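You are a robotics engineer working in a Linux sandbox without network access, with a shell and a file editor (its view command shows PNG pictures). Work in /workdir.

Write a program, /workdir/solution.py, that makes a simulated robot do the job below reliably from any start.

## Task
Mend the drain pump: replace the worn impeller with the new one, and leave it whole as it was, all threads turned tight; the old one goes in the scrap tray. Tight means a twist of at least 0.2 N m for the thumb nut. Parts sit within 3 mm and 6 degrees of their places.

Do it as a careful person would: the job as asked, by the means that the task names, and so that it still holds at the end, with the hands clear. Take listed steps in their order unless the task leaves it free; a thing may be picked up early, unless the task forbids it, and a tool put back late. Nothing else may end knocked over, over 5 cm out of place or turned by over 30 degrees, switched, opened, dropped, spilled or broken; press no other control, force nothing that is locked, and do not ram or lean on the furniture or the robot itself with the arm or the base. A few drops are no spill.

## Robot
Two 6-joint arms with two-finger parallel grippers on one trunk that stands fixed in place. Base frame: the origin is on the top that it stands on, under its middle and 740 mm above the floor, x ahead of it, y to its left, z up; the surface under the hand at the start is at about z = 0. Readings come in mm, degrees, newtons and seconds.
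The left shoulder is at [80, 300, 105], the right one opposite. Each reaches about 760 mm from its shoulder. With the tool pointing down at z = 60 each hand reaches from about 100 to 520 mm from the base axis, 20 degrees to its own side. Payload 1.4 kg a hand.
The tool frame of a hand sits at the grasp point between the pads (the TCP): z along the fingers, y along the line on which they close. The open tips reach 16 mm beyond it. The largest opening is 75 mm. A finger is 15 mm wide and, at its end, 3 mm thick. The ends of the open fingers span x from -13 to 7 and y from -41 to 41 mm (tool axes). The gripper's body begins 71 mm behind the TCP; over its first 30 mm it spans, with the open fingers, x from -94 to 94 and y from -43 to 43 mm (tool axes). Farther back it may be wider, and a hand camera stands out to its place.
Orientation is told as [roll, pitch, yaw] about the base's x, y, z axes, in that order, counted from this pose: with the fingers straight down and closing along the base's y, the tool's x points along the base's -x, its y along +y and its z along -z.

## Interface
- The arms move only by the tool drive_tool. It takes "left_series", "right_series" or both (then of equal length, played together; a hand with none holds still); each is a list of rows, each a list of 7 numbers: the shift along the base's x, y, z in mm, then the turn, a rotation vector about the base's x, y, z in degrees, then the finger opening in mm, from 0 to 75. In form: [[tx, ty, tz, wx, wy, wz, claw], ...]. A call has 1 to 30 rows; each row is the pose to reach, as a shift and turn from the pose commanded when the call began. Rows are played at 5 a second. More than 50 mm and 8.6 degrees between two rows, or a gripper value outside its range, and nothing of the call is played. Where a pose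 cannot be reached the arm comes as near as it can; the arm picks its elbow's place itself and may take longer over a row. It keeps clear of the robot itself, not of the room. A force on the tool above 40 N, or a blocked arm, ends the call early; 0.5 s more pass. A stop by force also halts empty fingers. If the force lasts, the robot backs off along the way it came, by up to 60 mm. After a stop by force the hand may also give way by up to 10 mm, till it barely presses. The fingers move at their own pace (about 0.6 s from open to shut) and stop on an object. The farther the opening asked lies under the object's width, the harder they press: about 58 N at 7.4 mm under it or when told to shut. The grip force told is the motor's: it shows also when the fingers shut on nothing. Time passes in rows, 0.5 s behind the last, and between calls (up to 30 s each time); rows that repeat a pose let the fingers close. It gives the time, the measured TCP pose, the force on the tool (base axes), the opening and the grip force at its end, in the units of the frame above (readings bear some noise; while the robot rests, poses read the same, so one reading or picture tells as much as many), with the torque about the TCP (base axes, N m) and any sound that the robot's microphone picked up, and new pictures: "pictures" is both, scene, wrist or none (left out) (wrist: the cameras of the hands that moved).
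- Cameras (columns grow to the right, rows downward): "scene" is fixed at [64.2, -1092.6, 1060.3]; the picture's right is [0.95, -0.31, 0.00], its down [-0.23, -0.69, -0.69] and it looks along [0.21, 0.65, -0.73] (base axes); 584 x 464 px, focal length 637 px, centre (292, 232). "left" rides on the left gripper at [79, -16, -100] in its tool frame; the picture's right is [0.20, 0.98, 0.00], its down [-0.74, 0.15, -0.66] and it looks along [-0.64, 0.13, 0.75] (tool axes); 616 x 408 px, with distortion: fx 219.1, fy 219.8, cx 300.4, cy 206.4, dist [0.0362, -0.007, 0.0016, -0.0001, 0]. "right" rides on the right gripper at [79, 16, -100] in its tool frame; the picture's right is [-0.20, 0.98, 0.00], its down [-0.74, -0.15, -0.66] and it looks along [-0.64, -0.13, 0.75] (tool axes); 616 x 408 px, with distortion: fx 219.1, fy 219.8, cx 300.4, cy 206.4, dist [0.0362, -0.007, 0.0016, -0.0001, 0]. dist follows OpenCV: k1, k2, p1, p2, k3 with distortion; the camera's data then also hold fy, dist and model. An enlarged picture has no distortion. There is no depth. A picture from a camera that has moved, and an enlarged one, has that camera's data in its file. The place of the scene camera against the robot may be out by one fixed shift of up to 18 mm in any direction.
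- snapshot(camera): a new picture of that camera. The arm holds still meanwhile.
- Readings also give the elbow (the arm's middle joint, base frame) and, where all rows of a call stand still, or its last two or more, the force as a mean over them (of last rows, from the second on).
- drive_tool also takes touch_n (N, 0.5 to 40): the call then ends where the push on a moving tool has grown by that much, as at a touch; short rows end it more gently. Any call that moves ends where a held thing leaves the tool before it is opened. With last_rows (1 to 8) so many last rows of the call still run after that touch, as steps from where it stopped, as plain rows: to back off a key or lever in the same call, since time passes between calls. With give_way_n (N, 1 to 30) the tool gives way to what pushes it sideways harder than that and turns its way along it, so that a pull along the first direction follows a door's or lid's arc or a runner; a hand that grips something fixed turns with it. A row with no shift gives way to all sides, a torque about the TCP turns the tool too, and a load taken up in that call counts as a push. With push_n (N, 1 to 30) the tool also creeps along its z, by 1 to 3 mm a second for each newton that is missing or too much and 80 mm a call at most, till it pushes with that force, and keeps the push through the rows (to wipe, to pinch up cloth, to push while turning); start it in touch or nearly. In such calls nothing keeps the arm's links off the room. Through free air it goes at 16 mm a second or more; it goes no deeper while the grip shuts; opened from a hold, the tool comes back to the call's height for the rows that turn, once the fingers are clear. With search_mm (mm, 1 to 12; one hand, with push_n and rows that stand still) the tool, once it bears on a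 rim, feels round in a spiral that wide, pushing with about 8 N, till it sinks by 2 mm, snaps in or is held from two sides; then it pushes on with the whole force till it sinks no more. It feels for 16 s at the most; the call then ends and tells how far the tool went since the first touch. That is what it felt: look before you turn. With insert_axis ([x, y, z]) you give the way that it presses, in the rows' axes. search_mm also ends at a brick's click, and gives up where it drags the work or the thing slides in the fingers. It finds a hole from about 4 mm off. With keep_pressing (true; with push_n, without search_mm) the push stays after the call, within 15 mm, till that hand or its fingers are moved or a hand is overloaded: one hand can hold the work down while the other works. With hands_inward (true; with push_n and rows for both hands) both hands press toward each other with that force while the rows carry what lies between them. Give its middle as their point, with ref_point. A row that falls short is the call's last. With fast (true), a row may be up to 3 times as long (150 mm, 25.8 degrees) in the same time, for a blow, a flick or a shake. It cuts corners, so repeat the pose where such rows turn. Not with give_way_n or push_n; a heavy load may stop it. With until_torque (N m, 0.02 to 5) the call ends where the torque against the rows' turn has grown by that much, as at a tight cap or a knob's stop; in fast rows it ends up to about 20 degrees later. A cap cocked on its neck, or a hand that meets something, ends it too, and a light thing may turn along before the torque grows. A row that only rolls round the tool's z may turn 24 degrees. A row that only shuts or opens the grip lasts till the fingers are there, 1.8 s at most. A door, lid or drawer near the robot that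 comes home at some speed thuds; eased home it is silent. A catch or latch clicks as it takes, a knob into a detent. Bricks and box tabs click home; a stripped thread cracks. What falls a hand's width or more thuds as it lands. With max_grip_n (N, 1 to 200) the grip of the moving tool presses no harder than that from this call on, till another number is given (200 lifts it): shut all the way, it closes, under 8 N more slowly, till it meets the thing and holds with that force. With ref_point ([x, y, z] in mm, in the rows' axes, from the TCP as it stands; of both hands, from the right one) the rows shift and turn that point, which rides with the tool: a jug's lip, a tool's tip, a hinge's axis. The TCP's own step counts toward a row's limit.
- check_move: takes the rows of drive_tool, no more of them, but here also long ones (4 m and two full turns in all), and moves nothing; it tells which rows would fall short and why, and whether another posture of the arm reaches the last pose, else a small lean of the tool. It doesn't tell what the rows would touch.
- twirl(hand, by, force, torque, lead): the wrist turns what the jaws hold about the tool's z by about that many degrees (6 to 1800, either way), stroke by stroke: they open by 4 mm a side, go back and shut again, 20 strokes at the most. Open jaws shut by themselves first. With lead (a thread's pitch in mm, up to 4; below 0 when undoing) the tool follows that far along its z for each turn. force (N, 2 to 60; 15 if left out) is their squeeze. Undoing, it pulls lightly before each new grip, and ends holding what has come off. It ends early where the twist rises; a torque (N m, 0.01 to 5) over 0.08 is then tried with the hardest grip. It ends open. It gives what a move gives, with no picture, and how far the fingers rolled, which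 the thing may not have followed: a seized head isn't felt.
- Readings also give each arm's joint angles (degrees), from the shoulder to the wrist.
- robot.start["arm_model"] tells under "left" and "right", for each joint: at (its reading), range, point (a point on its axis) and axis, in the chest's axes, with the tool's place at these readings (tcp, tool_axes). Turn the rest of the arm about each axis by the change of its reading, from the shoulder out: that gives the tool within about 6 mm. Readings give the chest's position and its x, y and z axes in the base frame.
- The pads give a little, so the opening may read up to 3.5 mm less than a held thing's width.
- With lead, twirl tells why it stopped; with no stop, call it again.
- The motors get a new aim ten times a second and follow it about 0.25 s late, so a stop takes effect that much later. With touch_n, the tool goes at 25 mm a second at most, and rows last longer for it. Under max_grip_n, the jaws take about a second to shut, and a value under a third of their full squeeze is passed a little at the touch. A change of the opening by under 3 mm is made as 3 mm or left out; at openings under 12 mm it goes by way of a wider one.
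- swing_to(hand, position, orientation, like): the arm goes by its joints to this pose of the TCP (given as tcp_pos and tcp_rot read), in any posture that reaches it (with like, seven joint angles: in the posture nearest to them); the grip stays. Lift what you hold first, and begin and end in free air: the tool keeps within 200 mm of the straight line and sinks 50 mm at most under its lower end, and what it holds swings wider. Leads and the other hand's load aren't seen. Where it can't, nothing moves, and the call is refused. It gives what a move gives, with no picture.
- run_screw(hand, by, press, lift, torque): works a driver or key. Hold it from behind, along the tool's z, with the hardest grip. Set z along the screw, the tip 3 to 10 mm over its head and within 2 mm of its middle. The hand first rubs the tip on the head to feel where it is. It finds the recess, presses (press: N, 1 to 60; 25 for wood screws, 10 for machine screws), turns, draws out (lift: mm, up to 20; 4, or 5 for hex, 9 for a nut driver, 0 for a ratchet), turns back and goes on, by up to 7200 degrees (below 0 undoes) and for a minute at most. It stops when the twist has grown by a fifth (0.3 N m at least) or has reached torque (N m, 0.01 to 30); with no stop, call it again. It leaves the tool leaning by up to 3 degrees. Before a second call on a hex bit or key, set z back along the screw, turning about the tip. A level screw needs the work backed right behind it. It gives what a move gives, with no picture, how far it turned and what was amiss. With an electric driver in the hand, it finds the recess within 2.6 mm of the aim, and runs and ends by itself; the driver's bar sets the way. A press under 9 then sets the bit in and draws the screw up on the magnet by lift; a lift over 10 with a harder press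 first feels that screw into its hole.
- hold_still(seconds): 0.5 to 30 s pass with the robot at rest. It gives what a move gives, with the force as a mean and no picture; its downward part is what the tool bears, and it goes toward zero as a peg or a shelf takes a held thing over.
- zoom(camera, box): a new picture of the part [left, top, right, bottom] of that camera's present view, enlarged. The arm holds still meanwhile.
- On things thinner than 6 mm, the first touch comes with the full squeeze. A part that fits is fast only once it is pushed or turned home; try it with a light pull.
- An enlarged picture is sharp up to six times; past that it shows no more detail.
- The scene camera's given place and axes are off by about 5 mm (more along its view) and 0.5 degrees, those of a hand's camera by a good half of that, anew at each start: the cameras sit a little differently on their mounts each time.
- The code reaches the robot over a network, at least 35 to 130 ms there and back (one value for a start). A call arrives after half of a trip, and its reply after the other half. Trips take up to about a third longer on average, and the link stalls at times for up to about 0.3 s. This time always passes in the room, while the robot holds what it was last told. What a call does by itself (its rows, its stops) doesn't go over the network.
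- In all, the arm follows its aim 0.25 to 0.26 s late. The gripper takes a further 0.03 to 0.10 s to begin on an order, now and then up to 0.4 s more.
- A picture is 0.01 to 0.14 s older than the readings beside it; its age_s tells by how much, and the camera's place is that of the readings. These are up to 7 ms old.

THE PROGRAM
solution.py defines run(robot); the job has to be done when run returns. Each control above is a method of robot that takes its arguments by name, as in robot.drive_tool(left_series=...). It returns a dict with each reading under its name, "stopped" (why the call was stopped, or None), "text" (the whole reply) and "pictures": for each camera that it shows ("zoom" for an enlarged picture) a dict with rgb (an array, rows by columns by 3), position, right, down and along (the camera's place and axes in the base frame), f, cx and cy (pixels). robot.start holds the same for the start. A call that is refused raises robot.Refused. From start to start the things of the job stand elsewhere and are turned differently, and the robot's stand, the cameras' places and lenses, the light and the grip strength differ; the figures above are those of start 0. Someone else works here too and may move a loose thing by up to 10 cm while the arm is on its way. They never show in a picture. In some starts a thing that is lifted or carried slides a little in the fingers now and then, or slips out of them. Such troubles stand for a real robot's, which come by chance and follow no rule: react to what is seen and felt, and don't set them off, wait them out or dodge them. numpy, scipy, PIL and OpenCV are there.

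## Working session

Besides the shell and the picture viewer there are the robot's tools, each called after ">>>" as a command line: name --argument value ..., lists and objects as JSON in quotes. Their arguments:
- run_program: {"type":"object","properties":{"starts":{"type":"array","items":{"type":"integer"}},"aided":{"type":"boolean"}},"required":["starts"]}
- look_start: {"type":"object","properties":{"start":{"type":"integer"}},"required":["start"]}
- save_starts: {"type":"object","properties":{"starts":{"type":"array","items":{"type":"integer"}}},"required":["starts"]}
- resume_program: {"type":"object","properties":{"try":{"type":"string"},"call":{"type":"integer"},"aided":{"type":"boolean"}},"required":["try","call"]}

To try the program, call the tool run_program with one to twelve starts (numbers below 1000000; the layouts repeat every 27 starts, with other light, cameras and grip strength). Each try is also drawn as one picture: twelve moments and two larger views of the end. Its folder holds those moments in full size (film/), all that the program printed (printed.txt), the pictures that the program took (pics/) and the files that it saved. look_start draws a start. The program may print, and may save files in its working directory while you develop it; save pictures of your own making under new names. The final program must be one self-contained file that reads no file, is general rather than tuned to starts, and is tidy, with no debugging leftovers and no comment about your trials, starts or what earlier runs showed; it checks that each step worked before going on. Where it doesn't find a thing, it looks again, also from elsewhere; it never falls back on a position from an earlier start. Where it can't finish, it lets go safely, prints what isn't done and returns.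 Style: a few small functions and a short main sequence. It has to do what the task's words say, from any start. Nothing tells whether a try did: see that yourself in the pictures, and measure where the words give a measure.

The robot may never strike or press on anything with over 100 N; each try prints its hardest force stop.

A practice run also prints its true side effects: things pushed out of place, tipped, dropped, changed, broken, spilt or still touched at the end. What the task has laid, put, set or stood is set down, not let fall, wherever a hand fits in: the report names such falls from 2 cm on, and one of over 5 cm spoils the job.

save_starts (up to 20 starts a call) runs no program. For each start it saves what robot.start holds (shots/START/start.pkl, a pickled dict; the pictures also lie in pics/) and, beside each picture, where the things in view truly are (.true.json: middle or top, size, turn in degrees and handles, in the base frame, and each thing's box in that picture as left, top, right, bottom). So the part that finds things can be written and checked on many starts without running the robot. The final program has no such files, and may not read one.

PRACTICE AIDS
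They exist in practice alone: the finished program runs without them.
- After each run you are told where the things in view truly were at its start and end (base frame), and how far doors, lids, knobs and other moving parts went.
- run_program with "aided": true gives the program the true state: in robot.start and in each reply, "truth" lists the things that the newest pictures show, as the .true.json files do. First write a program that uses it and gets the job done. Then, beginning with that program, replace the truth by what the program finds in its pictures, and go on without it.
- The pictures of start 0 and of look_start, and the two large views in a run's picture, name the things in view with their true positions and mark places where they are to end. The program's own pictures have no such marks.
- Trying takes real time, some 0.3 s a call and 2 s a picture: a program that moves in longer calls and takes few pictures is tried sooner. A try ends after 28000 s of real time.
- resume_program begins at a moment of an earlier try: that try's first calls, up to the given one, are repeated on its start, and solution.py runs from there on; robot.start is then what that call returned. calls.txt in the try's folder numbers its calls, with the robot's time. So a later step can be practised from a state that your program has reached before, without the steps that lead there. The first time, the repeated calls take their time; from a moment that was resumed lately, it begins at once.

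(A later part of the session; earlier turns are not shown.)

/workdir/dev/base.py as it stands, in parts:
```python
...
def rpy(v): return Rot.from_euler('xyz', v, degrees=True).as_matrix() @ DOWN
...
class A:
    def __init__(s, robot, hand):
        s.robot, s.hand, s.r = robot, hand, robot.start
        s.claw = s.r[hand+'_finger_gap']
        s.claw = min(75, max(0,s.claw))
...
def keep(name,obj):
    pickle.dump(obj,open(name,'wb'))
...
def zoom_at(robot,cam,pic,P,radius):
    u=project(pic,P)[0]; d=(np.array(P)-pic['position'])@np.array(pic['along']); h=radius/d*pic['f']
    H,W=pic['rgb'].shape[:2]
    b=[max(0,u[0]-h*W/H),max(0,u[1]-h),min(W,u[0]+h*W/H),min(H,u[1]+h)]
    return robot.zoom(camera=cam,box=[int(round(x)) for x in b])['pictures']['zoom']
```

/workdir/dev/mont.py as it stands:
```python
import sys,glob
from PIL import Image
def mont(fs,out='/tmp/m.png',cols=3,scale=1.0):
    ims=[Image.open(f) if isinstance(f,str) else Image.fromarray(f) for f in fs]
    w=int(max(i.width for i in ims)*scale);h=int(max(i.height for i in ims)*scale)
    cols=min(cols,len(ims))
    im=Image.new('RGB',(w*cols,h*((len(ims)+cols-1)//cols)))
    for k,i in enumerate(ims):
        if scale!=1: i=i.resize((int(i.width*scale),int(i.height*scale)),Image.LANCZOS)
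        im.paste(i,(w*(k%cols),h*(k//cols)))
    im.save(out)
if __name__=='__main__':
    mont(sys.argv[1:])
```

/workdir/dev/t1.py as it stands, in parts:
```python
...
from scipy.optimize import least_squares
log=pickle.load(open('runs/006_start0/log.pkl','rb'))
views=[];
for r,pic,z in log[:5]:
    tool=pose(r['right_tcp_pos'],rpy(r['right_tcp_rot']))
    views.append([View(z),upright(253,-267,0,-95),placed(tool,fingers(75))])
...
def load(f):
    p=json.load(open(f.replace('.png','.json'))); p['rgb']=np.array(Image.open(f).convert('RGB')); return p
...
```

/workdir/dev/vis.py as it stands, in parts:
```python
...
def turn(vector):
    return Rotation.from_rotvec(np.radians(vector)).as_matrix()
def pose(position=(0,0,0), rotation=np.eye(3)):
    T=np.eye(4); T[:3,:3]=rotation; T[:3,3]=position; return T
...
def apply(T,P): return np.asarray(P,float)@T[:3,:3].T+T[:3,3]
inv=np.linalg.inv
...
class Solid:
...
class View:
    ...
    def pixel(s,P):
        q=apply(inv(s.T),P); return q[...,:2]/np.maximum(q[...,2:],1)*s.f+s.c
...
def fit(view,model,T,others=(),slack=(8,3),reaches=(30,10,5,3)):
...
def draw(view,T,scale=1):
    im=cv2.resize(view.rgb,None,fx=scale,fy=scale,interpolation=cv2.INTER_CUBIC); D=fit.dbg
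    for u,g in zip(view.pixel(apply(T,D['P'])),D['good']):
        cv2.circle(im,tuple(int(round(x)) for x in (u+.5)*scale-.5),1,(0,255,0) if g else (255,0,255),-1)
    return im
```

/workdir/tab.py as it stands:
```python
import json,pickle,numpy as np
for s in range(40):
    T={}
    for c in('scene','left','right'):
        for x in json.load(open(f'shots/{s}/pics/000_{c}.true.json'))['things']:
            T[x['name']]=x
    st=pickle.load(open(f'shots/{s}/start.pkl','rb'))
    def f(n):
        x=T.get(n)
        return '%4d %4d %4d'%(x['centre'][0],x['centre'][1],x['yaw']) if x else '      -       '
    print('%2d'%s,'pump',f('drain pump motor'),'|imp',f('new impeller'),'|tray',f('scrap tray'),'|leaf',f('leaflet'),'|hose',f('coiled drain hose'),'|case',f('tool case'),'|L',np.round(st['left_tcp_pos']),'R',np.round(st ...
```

View /tmp/m.png

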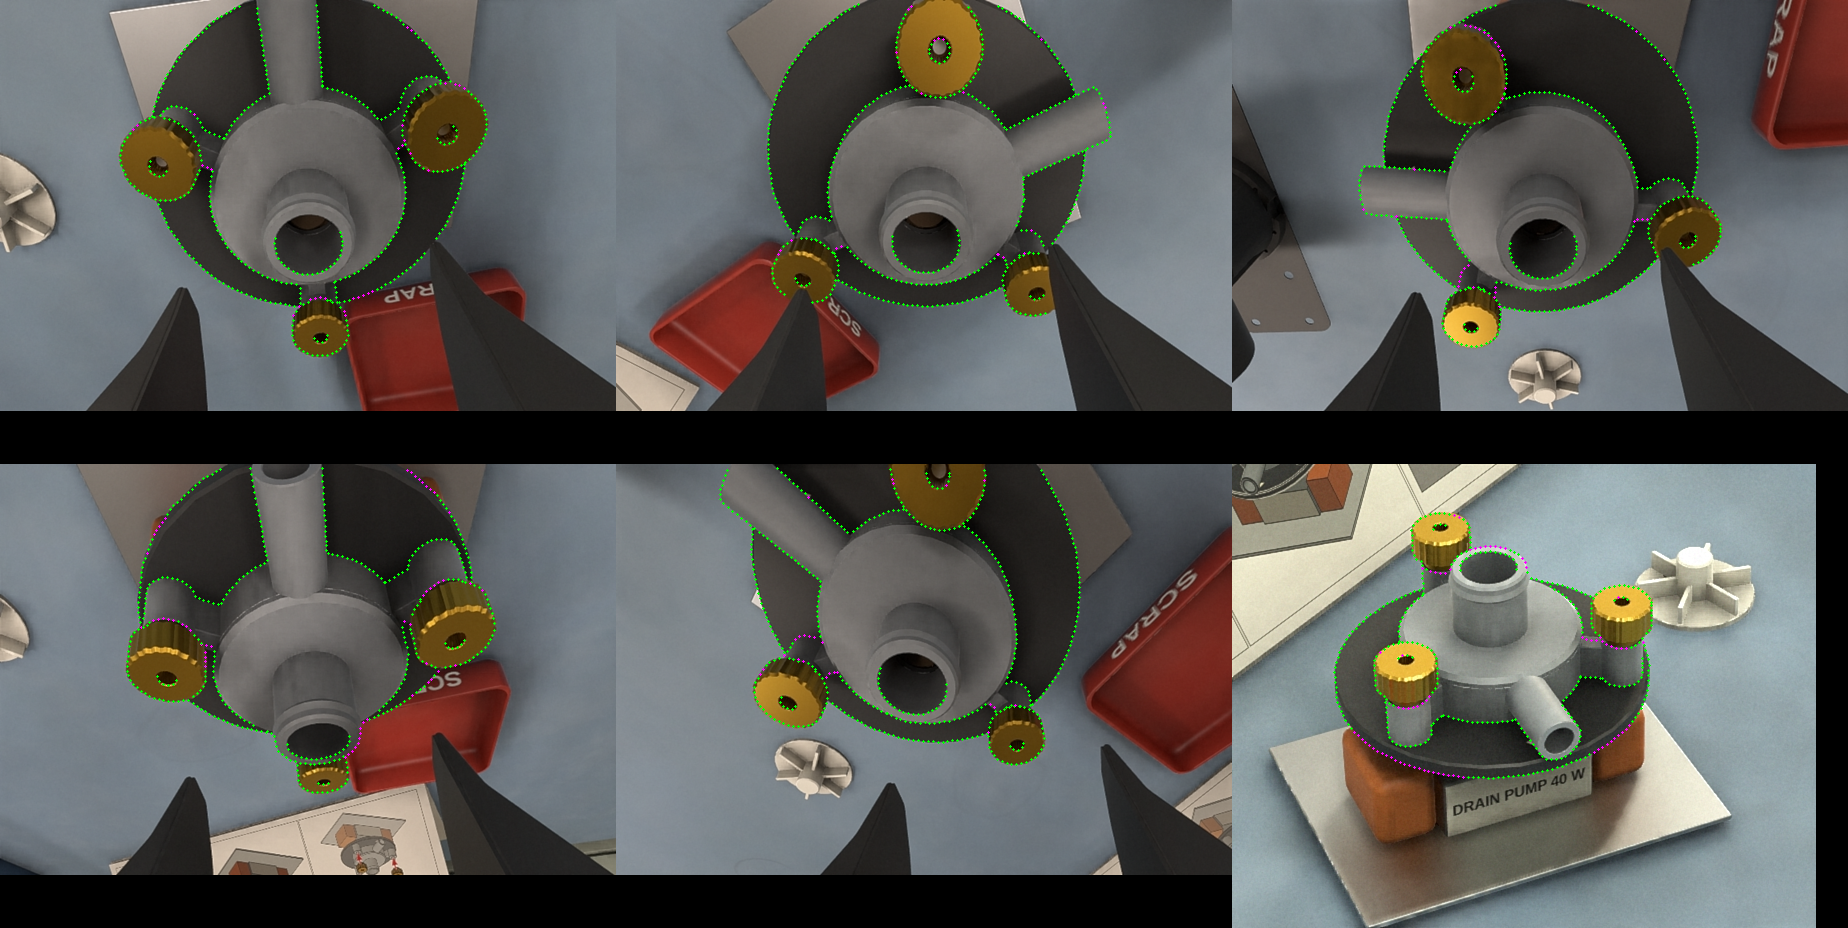

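```bash
cd /workdir; cat >> dev/mod.py <<'E'
D=dict(stud=56.,nr=12.7,nr2=11.7,nz0=6.2,nz1=16.7,hole=3.0,plate=67.65,pz0=63.8,body=39.1,bz=90.8,br2=34.,bz2=96.2,lug=9.1,inr=15.8,inr2=16.7,bore=11.9,outr=9.6,outz=81.5,top=121.8,bead=117.)
F=dict(xf=7.,xf2=7.,zt=16.,t0=2.5,zk=-5.,tk=6.,t2=20.,xb0=-8.,zb=-5.,xbk=-14.,xb2=-50.,y0=0.)
def fingers(gap,F=F):
    m=[]
    for s in (1,-1):
        h=gap/2+F['y0']; xk=F['xf']+(F['xf2']-F['xf'])*(F['zt']-F['zk'])/(F['zt']+45)
        tip=[(F['xf'],0,F['zt']),(F['xb0'],0,F['zt']),(F['xf'],F['t0'],F['zt']),(F['xb0'],F['t0'],F['zt'])]
        knee=[(xk,0,F['zk']),(F['xbk'],0,F['zk']),(xk,F['tk'],F['zk']),(F['xbk'],3,F['zk'])]
        root=[(F['xf2'],0,-45),(F['xb2'],0,-45),(F['xf2'],F['t2'],-45),(F['xb2'],3,-45)]
        m+=[Solid('finger',[(x,s*(h+y),z) for x,y,z in p]) for p in (tip+knee,knee+root)]
    return m
E
cat > dev/t2.py <<'E'
import sys; sys.path.insert(0,'dev')
from mod import *; from base import rpy; from mont import mont
import pickle,json,time
from scipy.optimize import least_squares
log=pickle.load(open('runs/006_start0/log.pkl','rb'))
views=[]
for r,pic,z in log[5:9]:
    views.append([View(z),pose(r['right_tcp_pos'],rpy(r['right_tcp_rot'])),r['right_finger_gap'],0])
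g=1
for s in range(1,40):
    r=pickle.load(open(f'shots/{s}/start.pkl','rb'))
    for h in('left','right'):
        views.append([View(r['pictures'][h]),pose(r[h+'_tcp_pos'],rpy(r[h+'_tcp_rot'])),r[h+'_finger_gap'],g]); g+=1
free=[k for k in F if k!='zb']
off={}
for it in range(5):
    data=[];ims=[];offs=[]
    for v in views:
        m=fingers(v[2],F)
        T,q,n=fit(v[0],m,v[1],[],slack=(3,.3),reaches=(20,8,5,3) if v[3]==0 else (8,4,3))
        d=dict(fit.dbg); d['T']=T; d['q']=q; data.append(d); ims.append(draw(v[0],T))
        offs.append(np.r_[(inv(v[1])@T)[:3,3],q])
    offs=np.array(offs); ok=offs[:,3]>np.percentile(offs[4:,3],35); ok[:4]=False
    print(offs[:4].round(2)); print('mean',offs[ok].mean(0).round(2),'sd',offs[ok].std(0).round(2),'left',offs[4::2][ok[4::2]].mean(0).round(2),'right',offs[5::2][ok[5::2]].mean(0).round(2))
    use=[j for j in range(len(views)) if j<4 or ok[j]]
    # linearised joint solve
    nf=len(free); groups=sorted({views[j][3] for j in use}); A=[];b=[]
    cache={}
    def pts(j,k):
        E=dict(F)
        if k is not None: E[k]+=.05
        key=(views[j][2],k)
        if key not in cache: cache[key]=fingers(views[j][2],E)
        m=cache[key]
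        return np.array([m[int(i)].points[int(a)]*(1-t)+m[int(i)].points[int(b_)]*t for i,a,b_,t in data[j]['ref']])
    for j in use:
        v,d=views[j],data[j]; P=pts(j,None); T=v[1]
        f=lambda P,T:((v[0].pixel(apply(T,P))-d['target'])*d['N']).sum(1)
        r0=f(P,T); J=np.zeros((len(P),nf+6*len(groups)))
        for i,k in enumerate(free): J[:,i]=(f(pts(j,k),T)-r0)/.05
        gi=nf+6*groups.index(v[3])
        for i,e in enumerate(np.eye(6)): J[:,gi+i]=(f(P,T@pose(e[:3]*.05,turn(e[3:]*.05)))-r0)/.05
        w=d['trust']/(1+(d['res']/2)**2)
        A.append(J*w[:,None]); b.append(-r0*w)
    A=np.vstack(A); b=np.concatenate(b)
    pr=np.r_[np.ones(nf)/5,np.tile([1/2.]*3+[1/.3]*3,len(groups))]
    x=np.linalg.solve(A.T@A+np.diag(pr**2),A.T@b)
    for i,k in enumerate(free): F[k]+=x[i]
    print({k:round(float(F[k]),2) for k in free})
mont(ims[:6])
E
python3 dev/t2.py
```

```text
[[-1.21  0.05  0.27  0.44]
 [-1.22  0.32  0.57  0.38]
 [ 0.33  0.46 -1.28  0.43]
 [-2.14 -0.06 -1.28  0.39]]
mean [-1.14 -0.04 -0.13  0.49] sd [2.   1.5  0.83 0.04] left [-1.7   0.27 -0.25  0.49] right [-0.79 -0.23 -0.06  0.49]
{'xf': 5.86, 'xf2': 7.34, 'zt': 16.07, 't0': 2.53, 'zk': -5.62, 'tk': 5.32, 't2': 19.21, 'xb0': -6.62, 'xbk': -20.47, 'xb2': -49.31, 'y0': 0.14}
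[[-1.08  0.22  2.22  0.54]
 [-0.42  0.29  1.18  0.53]
 [ 0.99  0.37 -0.37  0.51]
 [-0.53  0.16 -0.26  0.38]]
mean [-0.39 -0.12 -0.07  0.63] sd [2.41 1.3  1.56 0.05] left [-1.2  -0.07 -0.31  0.63] right [ 0.14 -0.15  0.09  0.63]
{'xf': 5.08, 'xf2': 7.67, 'zt': 16.38, 't0': 2.8, 'zk': -5.28, 'tk': 4.76, 't2': 18.57, 'xb0': -6.69, 'xbk': -23.15, 'xb2': -49.19, 'y0': 0.42}
[[-0.6  -0.05  1.5   0.71]
 [ 0.32  0.71  0.15  0.54]
 [ 0.33  0.14  1.18  0.53]
 [ 0.01  0.24  0.01  0.33]]
mean [-0.29 -0.26 -0.36  0.66] sd [2.2  1.39 1.77 0.05] left [-1.02 -0.18 -0.54  0.66] right [ 0.27 -0.33 -0.22  0.66]
{'xf': 4.51, 'xf2': 7.56, 'zt': 16.92, 't0': 2.95, 'zk': -5.13, 'tk': 4.58, 't2': 18.41, 'xb0': -7.09, 'xbk': -24.45, 'xb2': -49.47, 'y0': 0.6}
[[-0.32 -0.12  1.34  0.74]
 [ 0.28  0.57  0.51  0.54]
 [ 1.34  0.51 -0.22  0.53]
 [-0.09  0.09  0.03  0.36]]
mean [-0.13 -0.23 -0.38  0.66] sd [2.24 1.41 1.88 0.05] left [-0.73 -0.15 -0.58  0.67] right [ 0.3  -0.3  -0.23  0.66]
{'xf': 4.06, 'xf2': 7.58, 'zt': 17.48, 't0': 3.02, 'zk': -5.24, 'tk': 4.52, 't2': 18.21, 'xb0': -7.65, 'xbk': -25.61, 'xb2': -50.08, 'y0': 0.79}
[[-0.21 -0.18  1.28  0.77]
 [ 0.37  0.57  0.41  0.55]
 [ 1.2   0.47  0.19  0.53]
 [-0.04  0.06  0.04  0.36]]
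mean [-0.08 -0.21 -0.7   0.66] sd [2.22 1.43 1.72 0.05] left [-0.76 -0.04 -0.88  0.65] right [ 0.52 -0.35 -0.54  0.66]
{'xf': 3.81, 'xf2': 7.58, 'zt': 17.9, 't0': 3.05, 'zk': -5.48, 'tk': 4.56, 't2': 18.13, 'xb0': -7.94, 'xbk': -26.35, 'xb2': -50.45, 'y0': 0.91}
```

View /tmp/m.png

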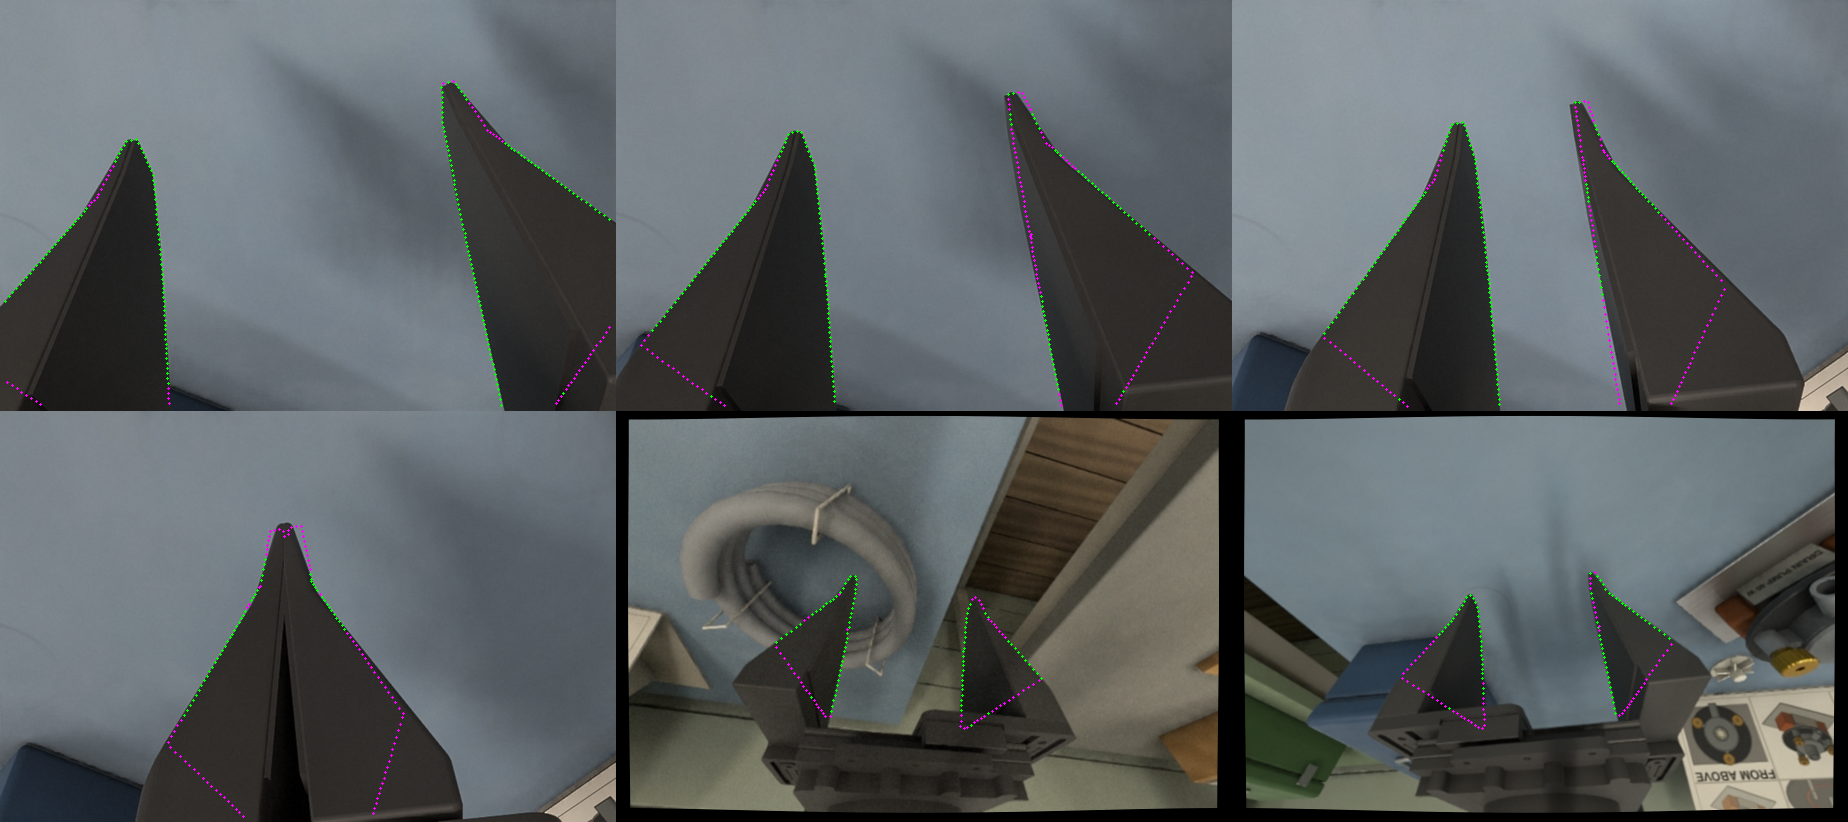

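```bash
cd /workdir; cat > dev/e3.py <<'E'
def run(robot):
    log=[]
    sc=robot.start['pictures']['scene']
    for gap in (75,30,4):
        r=robot.drive_tool(left_series=[[0,0,0,0,0,0,gap]]*4,right_series=[[0,0,0,0,0,0,gap]]*4)
        for h in('left','right'):
            pic=robot.start['pictures'][h]
            P=np.array(robot.start[h+'_tcp_pos'])+[0,0,0]
            log.append((h,r,zoom_at(robot,h,pic,P,40)))
        if gap==30:
            try: zoom_at(robot,'scene',sc,np.array(r['right_tcp_pos'])+[20,0,30],60)
            except Exception as e: print(e)
    keep('log.pkl',log)
E
cat dev/base.py dev/e3.py > solution.py
```

```text
(no output)
```

>>> run_program --starts '[22,9,16,18,4,7,1,5,14,25,12,26]' --aided true

```text
start 22: the program ran to its end; ended at 6 s after 10 calls; force stops 0; side effects: pump cover is still touched; picture: runs/007_start22/film.png
truly, at the start (base frame, mm): drain pump motor middle [388.0, -309.0, 51.0], turned -100.0 degrees; new impeller middle [297.0, -539.0, 12.0], turned -131.0 degrees; pump cover middle [384.0, -309.0, 96.0], turned -100.0 degrees; thumb nut middle [443.0, -319.0, 99.0], turned -100.0 degrees; thumb nut middle [368.0, -257.0, 99.0], turned -100.0 degrees; thumb nut middle [352.0, -352.0, 99.0], turned -100.0 degrees; worn impeller middle [388.0, -309.0, 82.0], turned -100.0 degrees; pump scrap top [413.0, -125.0, 4.0], turned -82.0 degrees; coiled drain hose middle [460.0, 210.0, 39.0], turned -90.0 degrees; scrap tray middle [413.0, -125.0, 14.0], turned -82.0 degrees; leaflet middle [635.0, -284.0, 133.0], turned -87.0 degrees
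truly, at the end (base frame, mm): drain pump motor middle [388.0, -309.0, 51.0], turned -100.0 degrees; new impeller middle [297.0, -539.0, 12.0], turned -131.0 degrees; pump cover middle [384.0, -309.0, 96.0], turned -100.0 degrees; thumb nut middle [443.0, -319.0, 99.0], turned -100.0 degrees; thumb nut middle [368.0, -257.0, 99.0], turned -100.0 degrees; thumb nut middle [352.0, -352.0, 99.0], turned -100.0 degrees; worn impeller middle [388.0, -309.0, 82.0], turned -100.0 degrees; pump scrap top [413.0, -125.0, 4.0], turned -82.0 degrees; coiled drain hose middle [460.0, 210.0, 39.0], turned -90.0 degrees; scrap tray middle [413.0, -125.0, 14.0], turned -82.0 degrees; leaflet middle [635.0, -284.0, 133.0], turned -87.0 degrees

start 9: the program ran to its end; ended at 6 s after 10 calls; force stops 0; side effects: none; picture: runs/007_start9/film.png
truly, at the start (base frame, mm): drain pump motor middle [210.0, -64.0, 51.0], turned -57.0 degrees; new impeller middle [433.0, -3.0, 12.0], turned -50.0 degrees; pump cover middle [207.0, -66.0, 96.0], turned -57.0 degrees; thumb nut middle [256.0, -33.0, 99.0], turned -57.0 degrees; thumb nut middle [159.0, -39.0, 99.0], turned -57.0 degrees; thumb nut middle [213.0, -120.0, 99.0], turned -57.0 degrees; pump scrap top [379.0, 191.0, 4.0], turned -116.0 degrees; scrap tray middle [379.0, 191.0, 14.0], turned -116.0 degrees; coiled drain hose middle [410.0, 460.0, 39.0], turned -90.0 degrees; leaflet middle [630.0, -126.0, 133.0], turned -79.0 degrees; tool case middle [420.0, -580.0, 58.0], turned -2.0 degrees
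truly, at the end (base frame, mm): drain pump motor middle [210.0, -64.0, 51.0], turned -57.0 degrees; new impeller middle [433.0, -3.0, 12.0], turned -50.0 degrees; pump cover middle [207.0, -66.0, 96.0], turned -57.0 degrees; thumb nut middle [256.0, -33.0, 99.0], turned -57.0 degrees; thumb nut middle [159.0, -39.0, 99.0], turned -57.0 degrees; thumb nut middle [213.0, -120.0, 99.0], turned -57.0 degrees; pump scrap top [379.0, 191.0, 4.0], turned -116.0 degrees; scrap tray middle [379.0, 191.0, 14.0], turned -116.0 degrees; coiled drain hose middle [410.0, 460.0, 39.0], turned -90.0 degrees; leaflet middle [630.0, -126.0, 133.0], turned -79.0 degrees; tool case middle [420.0, -580.0, 58.0], turned -2.0 degrees

start 16: the program ran to its end; ended at 5 s after 10 calls; force stops 0; side effects: none; picture: runs/007_start16/film.png
truly, at the start (base frame, mm): drain pump motor middle [234.0, -61.0, 51.0], turned 17.0 degrees; new impeller middle [458.0, 137.0, 12.0], turned 107.0 degrees; pump cover middle [235.0, -64.0, 96.0], turned 17.0 degrees; thumb nut middle [218.0, -7.0, 99.0], turned 17.0 degrees; thumb nut middle [196.0, -102.0, 99.0], turned 17.0 degrees; thumb nut middle [289.0, -74.0, 99.0], turned 17.0 degrees; pump scrap top [302.0, 163.0, 4.0], turned 19.0 degrees; leaflet middle [382.0, 382.0, 133.0], turned 2.0 degrees; scrap tray middle [302.0, 163.0, 14.0], turned 19.0 degrees
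truly, at the end (base frame, mm): drain pump motor middle [234.0, -61.0, 51.0], turned 17.0 degrees; new impeller middle [458.0, 137.0, 12.0], turned 107.0 degrees; pump cover middle [235.0, -64.0, 96.0], turned 17.0 degrees; thumb nut middle [218.0, -7.0, 99.0], turned 17.0 degrees; thumb nut middle [196.0, -102.0, 99.0], turned 17.0 degrees; thumb nut middle [289.0, -74.0, 99.0], turned 17.0 degrees; pump scrap top [302.0, 163.0, 4.0], turned 19.0 degrees; leaflet middle [382.0, 382.0, 133.0], turned 2.0 degrees; scrap tray middle [302.0, 163.0, 14.0], turned 19.0 degrees

start 18: the program ran to its end; ended at 6 s after 10 calls; force stops 0; side effects: none; picture: runs/007_start18/film.png
truly, at the start (base frame, mm): drain pump motor middle [238.0, -155.0, 51.0], turned -87.0 degrees; new impeller middle [360.0, -432.0, 12.0], turned 119.0 degrees; pump cover middle [234.0, -155.0, 96.0], turned -87.0 degrees; thumb nut middle [293.0, -152.0, 99.0], turned -87.0 degrees; thumb nut middle [207.0, -108.0, 99.0], turned -87.0 degrees; thumb nut middle [212.0, -205.0, 99.0], turned -87.0 degrees; pump scrap top [441.0, -242.0, 4.0], turned 107.0 degrees; coiled drain hose middle [410.0, 310.0, 39.0], turned -90.0 degrees; scrap tray middle [441.0, -242.0, 14.0], turned 107.0 degrees; leaflet middle [672.0, -241.0, 133.0], turned -90.0 degrees; tool case middle [420.0, -730.0, 58.0], turned -2.0 degrees
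truly, at the end (base frame, mm): drain pump motor middle [238.0, -155.0, 51.0], turned -87.0 degrees; new impeller middle [360.0, -432.0, 12.0], turned 119.0 degrees; pump cover middle [234.0, -155.0, 96.0], turned -87.0 degrees; thumb nut middle [293.0, -152.0, 99.0], turned -87.0 degrees; thumb nut middle [207.0, -108.0, 99.0], turned -87.0 degrees; thumb nut middle [212.0, -205.0, 99.0], turned -87.0 degrees; pump scrap top [441.0, -242.0, 4.0], turned 107.0 degrees; coiled drain hose middle [410.0, 310.0, 39.0], turned -90.0 degrees; scrap tray middle [441.0, -242.0, 14.0], turned 107.0 degrees; leaflet middle [672.0, -241.0, 133.0], turned -90.0 degrees; tool case middle [420.0, -730.0, 58.0], turned -2.0 degrees

start 4: the program ran to its end; ended at 6 s after 10 calls; force stops 0; side effects: none; picture: runs/007_start4/film.png
truly, at the start (base frame, mm): drain pump motor middle [215.0, -66.0, 51.0], turned -72.0 degrees; new impeller middle [215.0, -278.0, 12.0], turned -96.0 degrees; pump cover middle [211.0, -67.0, 96.0], turned -72.0 degrees; thumb nut middle [268.0, -49.0, 99.0], turned -72.0 degrees; thumb nut middle [173.0, -28.0, 99.0], turned -72.0 degrees; thumb nut middle [203.0, -121.0, 99.0], turned -72.0 degrees; pump scrap top [402.0, -202.0, 4.0], turned 113.0 degrees; coiled drain hose middle [460.0, 310.0, 39.0], turned -90.0 degrees; scrap tray middle [402.0, -202.0, 14.0], turned 113.0 degrees; leaflet middle [681.0, -319.0, 133.0], turned -89.0 degrees; tool case middle [470.0, -730.0, 58.0], turned -2.0 degrees
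truly, at the end (base frame, mm): drain pump motor middle [215.0, -66.0, 51.0], turned -72.0 degrees; new impeller middle [215.0, -278.0, 12.0], turned -96.0 degrees; pump cover middle [211.0, -67.0, 96.0], turned -72.0 degrees; thumb nut middle [268.0, -49.0, 99.0], turned -72.0 degrees; thumb nut middle [173.0, -28.0, 99.0], turned -72.0 degrees; thumb nut middle [203.0, -121.0, 99.0], turned -72.0 degrees; pump scrap top [402.0, -202.0, 4.0], turned 113.0 degrees; coiled drain hose middle [460.0, 310.0, 39.0], turned -90.0 degrees; scrap tray middle [402.0, -202.0, 14.0], turned 113.0 degrees; leaflet middle [681.0, -319.0, 133.0], turned -89.0 degrees; tool case middle [470.0, -730.0, 58.0], turned -2.0 degrees

start 7: the program ran to its end; ended at 6 s after 10 calls; force stops 0; side effects: none; picture: runs/007_start7/film.png
truly, at the start (base frame, mm): drain pump motor middle [379.0, -368.0, 51.0], turned -144.0 degrees; new impeller middle [382.0, -564.0, 12.0], turned -25.0 degrees; pump cover middle [377.0, -365.0, 96.0], turned -144.0 degrees; thumb nut middle [412.0, -413.0, 99.0], turned -144.0 degrees; thumb nut middle [402.0, -317.0, 99.0], turned -144.0 degrees; thumb nut middle [324.0, -374.0, 99.0], turned -144.0 degrees; pump scrap top [285.0, -120.0, 4.0], turned -104.0 degrees; coiled drain hose middle [460.0, 210.0, 39.0], turned -90.0 degrees; tool case middle [470.0, -830.0, 58.0], turned -2.0 degrees; scrap tray middle [285.0, -120.0, 14.0], turned -104.0 degrees
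truly, at the end (base frame, mm): drain pump motor middle [379.0, -368.0, 51.0], turned -144.0 degrees; new impeller middle [382.0, -564.0, 12.0], turned -25.0 degrees; pump cover middle [377.0, -365.0, 96.0], turned -144.0 degrees; thumb nut middle [412.0, -413.0, 99.0], turned -144.0 degrees; thumb nut middle [402.0, -317.0, 99.0], turned -144.0 degrees; thumb nut middle [324.0, -374.0, 99.0], turned -144.0 degrees; pump scrap top [285.0, -120.0, 4.0], turned -104.0 degrees; coiled drain hose middle [460.0, 210.0, 39.0], turned -90.0 degrees; tool case middle [470.0, -830.0, 58.0], turned -2.0 degrees; scrap tray middle [285.0, -120.0, 14.0], turned -104.0 degrees

start 1: the program ran to its end; ended at 6 s after 10 calls; force stops 0; side effects: none; picture: runs/007_start1/film.png
truly, at the start (base frame, mm): drain pump motor middle [290.0, -362.0, 51.0], turned -47.0 degrees; new impeller middle [466.0, -344.0, 12.0], turned -158.0 degrees; pump cover middle [287.0, -365.0, 96.0], turned -47.0 degrees; thumb nut middle [330.0, -324.0, 99.0], turned -47.0 degrees; thumb nut middle [236.0, -346.0, 99.0], turned -47.0 degrees; thumb nut middle [303.0, -417.0, 99.0], turned -47.0 degrees; pump scrap top [266.0, -129.0, 4.0], turned -75.0 degrees; coiled drain hose middle [460.0, 210.0, 39.0], turned -90.0 degrees; tool case middle [470.0, -830.0, 58.0], turned -2.0 degrees
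truly, at the end (base frame, mm): drain pump motor middle [290.0, -362.0, 51.0], turned -47.0 degrees; new impeller middle [466.0, -344.0, 12.0], turned -158.0 degrees; pump cover middle [287.0, -365.0, 96.0], turned -47.0 degrees; thumb nut middle [330.0, -324.0, 99.0], turned -47.0 degrees; thumb nut middle [236.0, -346.0, 99.0], turned -47.0 degrees; thumb nut middle [303.0, -417.0, 99.0], turned -47.0 degrees; pump scrap top [266.0, -129.0, 4.0], turned -75.0 degrees; coiled drain hose middle [460.0, 210.0, 39.0], turned -90.0 degrees; tool case middle [470.0, -830.0, 58.0], turned -2.0 degrees

start 5: the program ran to its end; ended at 6 s after 10 calls; force stops 0; side effects: none; picture: runs/007_start5/film.png
truly, at the start (base frame, mm): drain pump motor middle [456.0, -314.0, 51.0], turned -106.0 degrees; new impeller middle [245.0, -280.0, 12.0], turned 28.0 degrees; pump cover middle [452.0, -314.0, 96.0], turned -106.0 degrees; thumb nut middle [510.0, -330.0, 99.0], turned -106.0 degrees; thumb nut middle [442.0, -260.0, 99.0], turned -106.0 degrees; thumb nut middle [416.0, -354.0, 99.0], turned -105.0 degrees; pump scrap top [395.0, -99.0, 4.0], turned -111.0 degrees; coiled drain hose middle [460.0, 210.0, 39.0], turned -90.0 degrees; tool case middle [470.0, -830.0, 58.0], turned -2.0 degrees; scrap tray middle [395.0, -99.0, 14.0], turned -111.0 degrees
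truly, at the end (base frame, mm): drain pump motor middle [456.0, -314.0, 51.0], turned -106.0 degrees; new impeller middle [245.0, -280.0, 12.0], turned 28.0 degrees; pump cover middle [452.0, -314.0, 96.0], turned -106.0 degrees; thumb nut middle [510.0, -330.0, 99.0], turned -106.0 degrees; thumb nut middle [442.0, -260.0, 99.0], turned -106.0 degrees; thumb nut middle [416.0, -354.0, 99.0], turned -105.0 degrees; pump scrap top [395.0, -99.0, 4.0], turned -111.0 degrees; coiled drain hose middle [460.0, 210.0, 39.0], turned -90.0 degrees; tool case middle [470.0, -830.0, 58.0], turned -2.0 degrees; scrap tray middle [395.0, -99.0, 14.0], turned -111.0 degrees

start 14: the program ran to its end; ended at 6 s after 10 calls; force stops 0; side effects: none; picture: runs/007_start14/film.png
truly, at the start (base frame, mm): drain pump motor middle [368.0, -318.0, 51.0], turned -118.0 degrees; new impeller middle [419.0, -577.0, 12.0], turned 163.0 degrees; pump cover middle [365.0, -317.0, 96.0], turned -118.0 degrees; thumb nut middle [418.0, -344.0, 99.0], turned -118.0 degrees; thumb nut middle [366.0, -262.0, 99.0], turned -118.0 degrees; thumb nut middle [321.0, -348.0, 99.0], turned -118.0 degrees; pump scrap top [307.0, -112.0, 4.0], turned -121.0 degrees; coiled drain hose middle [460.0, 210.0, 39.0], turned -90.0 degrees; tool case middle [470.0, -830.0, 58.0], turned -2.0 degrees; scrap tray middle [307.0, -112.0, 14.0], turned -121.0 degrees
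truly, at the end (base frame, mm): drain pump motor middle [368.0, -318.0, 51.0], turned -118.0 degrees; new impeller middle [419.0, -577.0, 12.0], turned 163.0 degrees; pump cover middle [365.0, -317.0, 96.0], turned -118.0 degrees; thumb nut middle [418.0, -344.0, 99.0], turned -118.0 degrees; thumb nut middle [366.0, -262.0, 99.0], turned -118.0 degrees; thumb nut middle [321.0, -348.0, 99.0], turned -118.0 degrees; pump scrap top [307.0, -112.0, 4.0], turned -121.0 degrees; coiled drain hose middle [460.0, 210.0, 39.0], turned -90.0 degrees; tool case middle [470.0, -830.0, 58.0], turned -2.0 degrees; scrap tray middle [307.0, -112.0, 14.0], turned -121.0 degrees

start 25: the program ran to its end; ended at 5 s after 10 calls; force stops 0; side effects: none; picture: runs/007_start25/film.png
truly, at the start (base frame, mm): drain pump motor middle [386.0, -292.0, 51.0], turned -60.0 degrees; new impeller middle [188.0, -411.0, 12.0], turned -53.0 degrees; pump cover middle [383.0, -294.0, 96.0], turned -60.0 degrees; thumb nut middle [435.0, -264.0, 99.0], turned -60.0 degrees; thumb nut middle [338.0, -264.0, 99.0], turned -60.0 degrees; thumb nut middle [386.0, -348.0, 99.0], turned -60.0 degrees; pump scrap top [361.0, -79.0, 4.0], turned -109.0 degrees; coiled drain hose middle [360.0, 210.0, 39.0], turned -90.0 degrees; tool case middle [370.0, -830.0, 58.0], turned -2.0 degrees; scrap tray middle [361.0, -79.0, 14.0], turned -109.0 degrees
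truly, at the end (base frame, mm): drain pump motor middle [386.0, -292.0, 51.0], turned -60.0 degrees; new impeller middle [188.0, -411.0, 12.0], turned -53.0 degrees; pump cover middle [383.0, -294.0, 96.0], turned -60.0 degrees; thumb nut middle [435.0, -264.0, 99.0], turned -60.0 degrees; thumb nut middle [338.0, -264.0, 99.0], turned -60.0 degrees; thumb nut middle [386.0, -348.0, 99.0], turned -60.0 degrees; pump scrap top [361.0, -79.0, 4.0], turned -109.0 degrees; coiled drain hose middle [360.0, 210.0, 39.0], turned -90.0 degrees; tool case middle [370.0, -830.0, 58.0], turned -2.0 degrees; scrap tray middle [361.0, -79.0, 14.0], turned -109.0 degrees

start 12: the program ran to its end; ended at 6 s after 10 calls; force stops 0; side effects: none; picture: runs/007_start12/film.png
truly, at the start (base frame, mm): drain pump motor middle [240.0, -88.0, 51.0], turned -55.0 degrees; new impeller middle [366.0, -333.0, 12.0], turned -79.0 degrees; pump cover middle [237.0, -90.0, 96.0], turned -55.0 degrees; thumb nut middle [286.0, -56.0, 99.0], turned -55.0 degrees; thumb nut middle [189.0, -64.0, 99.0], turned -55.0 degrees; thumb nut middle [245.0, -144.0, 99.0], turned -55.0 degrees; pump scrap top [475.0, -25.0, 4.0], turned -69.0 degrees; coiled drain hose middle [460.0, 410.0, 39.0], turned -90.0 degrees; scrap tray middle [475.0, -25.0, 14.0], turned -69.0 degrees; leaflet middle [692.0, -130.0, 133.0], turned -96.0 degrees; tool case middle [470.0, -630.0, 58.0], turned -2.0 degrees
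truly, at the end (base frame, mm): drain pump motor middle [240.0, -88.0, 51.0], turned -55.0 degrees; new impeller middle [366.0, -333.0, 12.0], turned -79.0 degrees; pump cover middle [237.0, -90.0, 96.0], turned -55.0 degrees; thumb nut middle [286.0, -56.0, 99.0], turned -55.0 degrees; thumb nut middle [189.0, -64.0, 99.0], turned -55.0 degrees; thumb nut middle [245.0, -144.0, 99.0], turned -55.0 degrees; pump scrap top [475.0, -25.0, 4.0], turned -69.0 degrees; coiled drain hose middle [460.0, 410.0, 39.0], turned -90.0 degrees; scrap tray middle [475.0, -25.0, 14.0], turned -69.0 degrees; leaflet middle [692.0, -130.0, 133.0], turned -96.0 degrees; tool case middle [470.0, -630.0, 58.0], turned -2.0 degrees

start 26: the program ran to its end; ended at 6 s after 10 calls; force stops 0; side effects: none; picture: runs/007_start26/film.png
truly, at the start (base frame, mm): drain pump motor middle [254.0, -76.0, 51.0], turned -62.0 degrees; new impeller middle [390.0, -239.0, 12.0], turned -2.0 degrees; pump cover middle [251.0, -77.0, 96.0], turned -62.0 degrees; thumb nut middle [304.0, -49.0, 99.0], turned -62.0 degrees; thumb nut middle [207.0, -46.0, 99.0], turned -62.0 degrees; thumb nut middle [252.0, -132.0, 99.0], turned -62.0 degrees; pump scrap top [362.0, 199.0, 4.0], turned -117.0 degrees; scrap tray middle [362.0, 199.0, 14.0], turned -117.0 degrees; coiled drain hose middle [410.0, 460.0, 39.0], turned -90.0 degrees; leaflet middle [606.0, 85.0, 133.0], turned -104.0 degrees; tool case middle [420.0, -580.0, 58.0], turned -2.0 degrees
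truly, at the end (base frame, mm): drain pump motor middle [254.0, -76.0, 51.0], turned -62.0 degrees; new impeller middle [390.0, -239.0, 12.0], turned -2.0 degrees; pump cover middle [251.0, -77.0, 96.0], turned -62.0 degrees; thumb nut middle [304.0, -49.0, 99.0], turned -62.0 degrees; thumb nut middle [207.0, -46.0, 99.0], turned -62.0 degrees; thumb nut middle [252.0, -132.0, 99.0], turned -62.0 degrees; pump scrap top [362.0, 199.0, 4.0], turned -117.0 degrees; scrap tray middle [362.0, 199.0, 14.0], turned -117.0 degrees; coiled drain hose middle [410.0, 460.0, 39.0], turned -90.0 degrees; leaflet middle [606.0, 85.0, 133.0], turned -104.0 degrees; tool case middle [420.0, -580.0, 58.0], turned -2.0 degrees
```

```bash
cd /workdir
python3 dev/mont.py $(for s in 22 9 16 18 4 12; do ls runs/007_start$s/pics/007_zoom.png; done)
```

```text
(no output)
```

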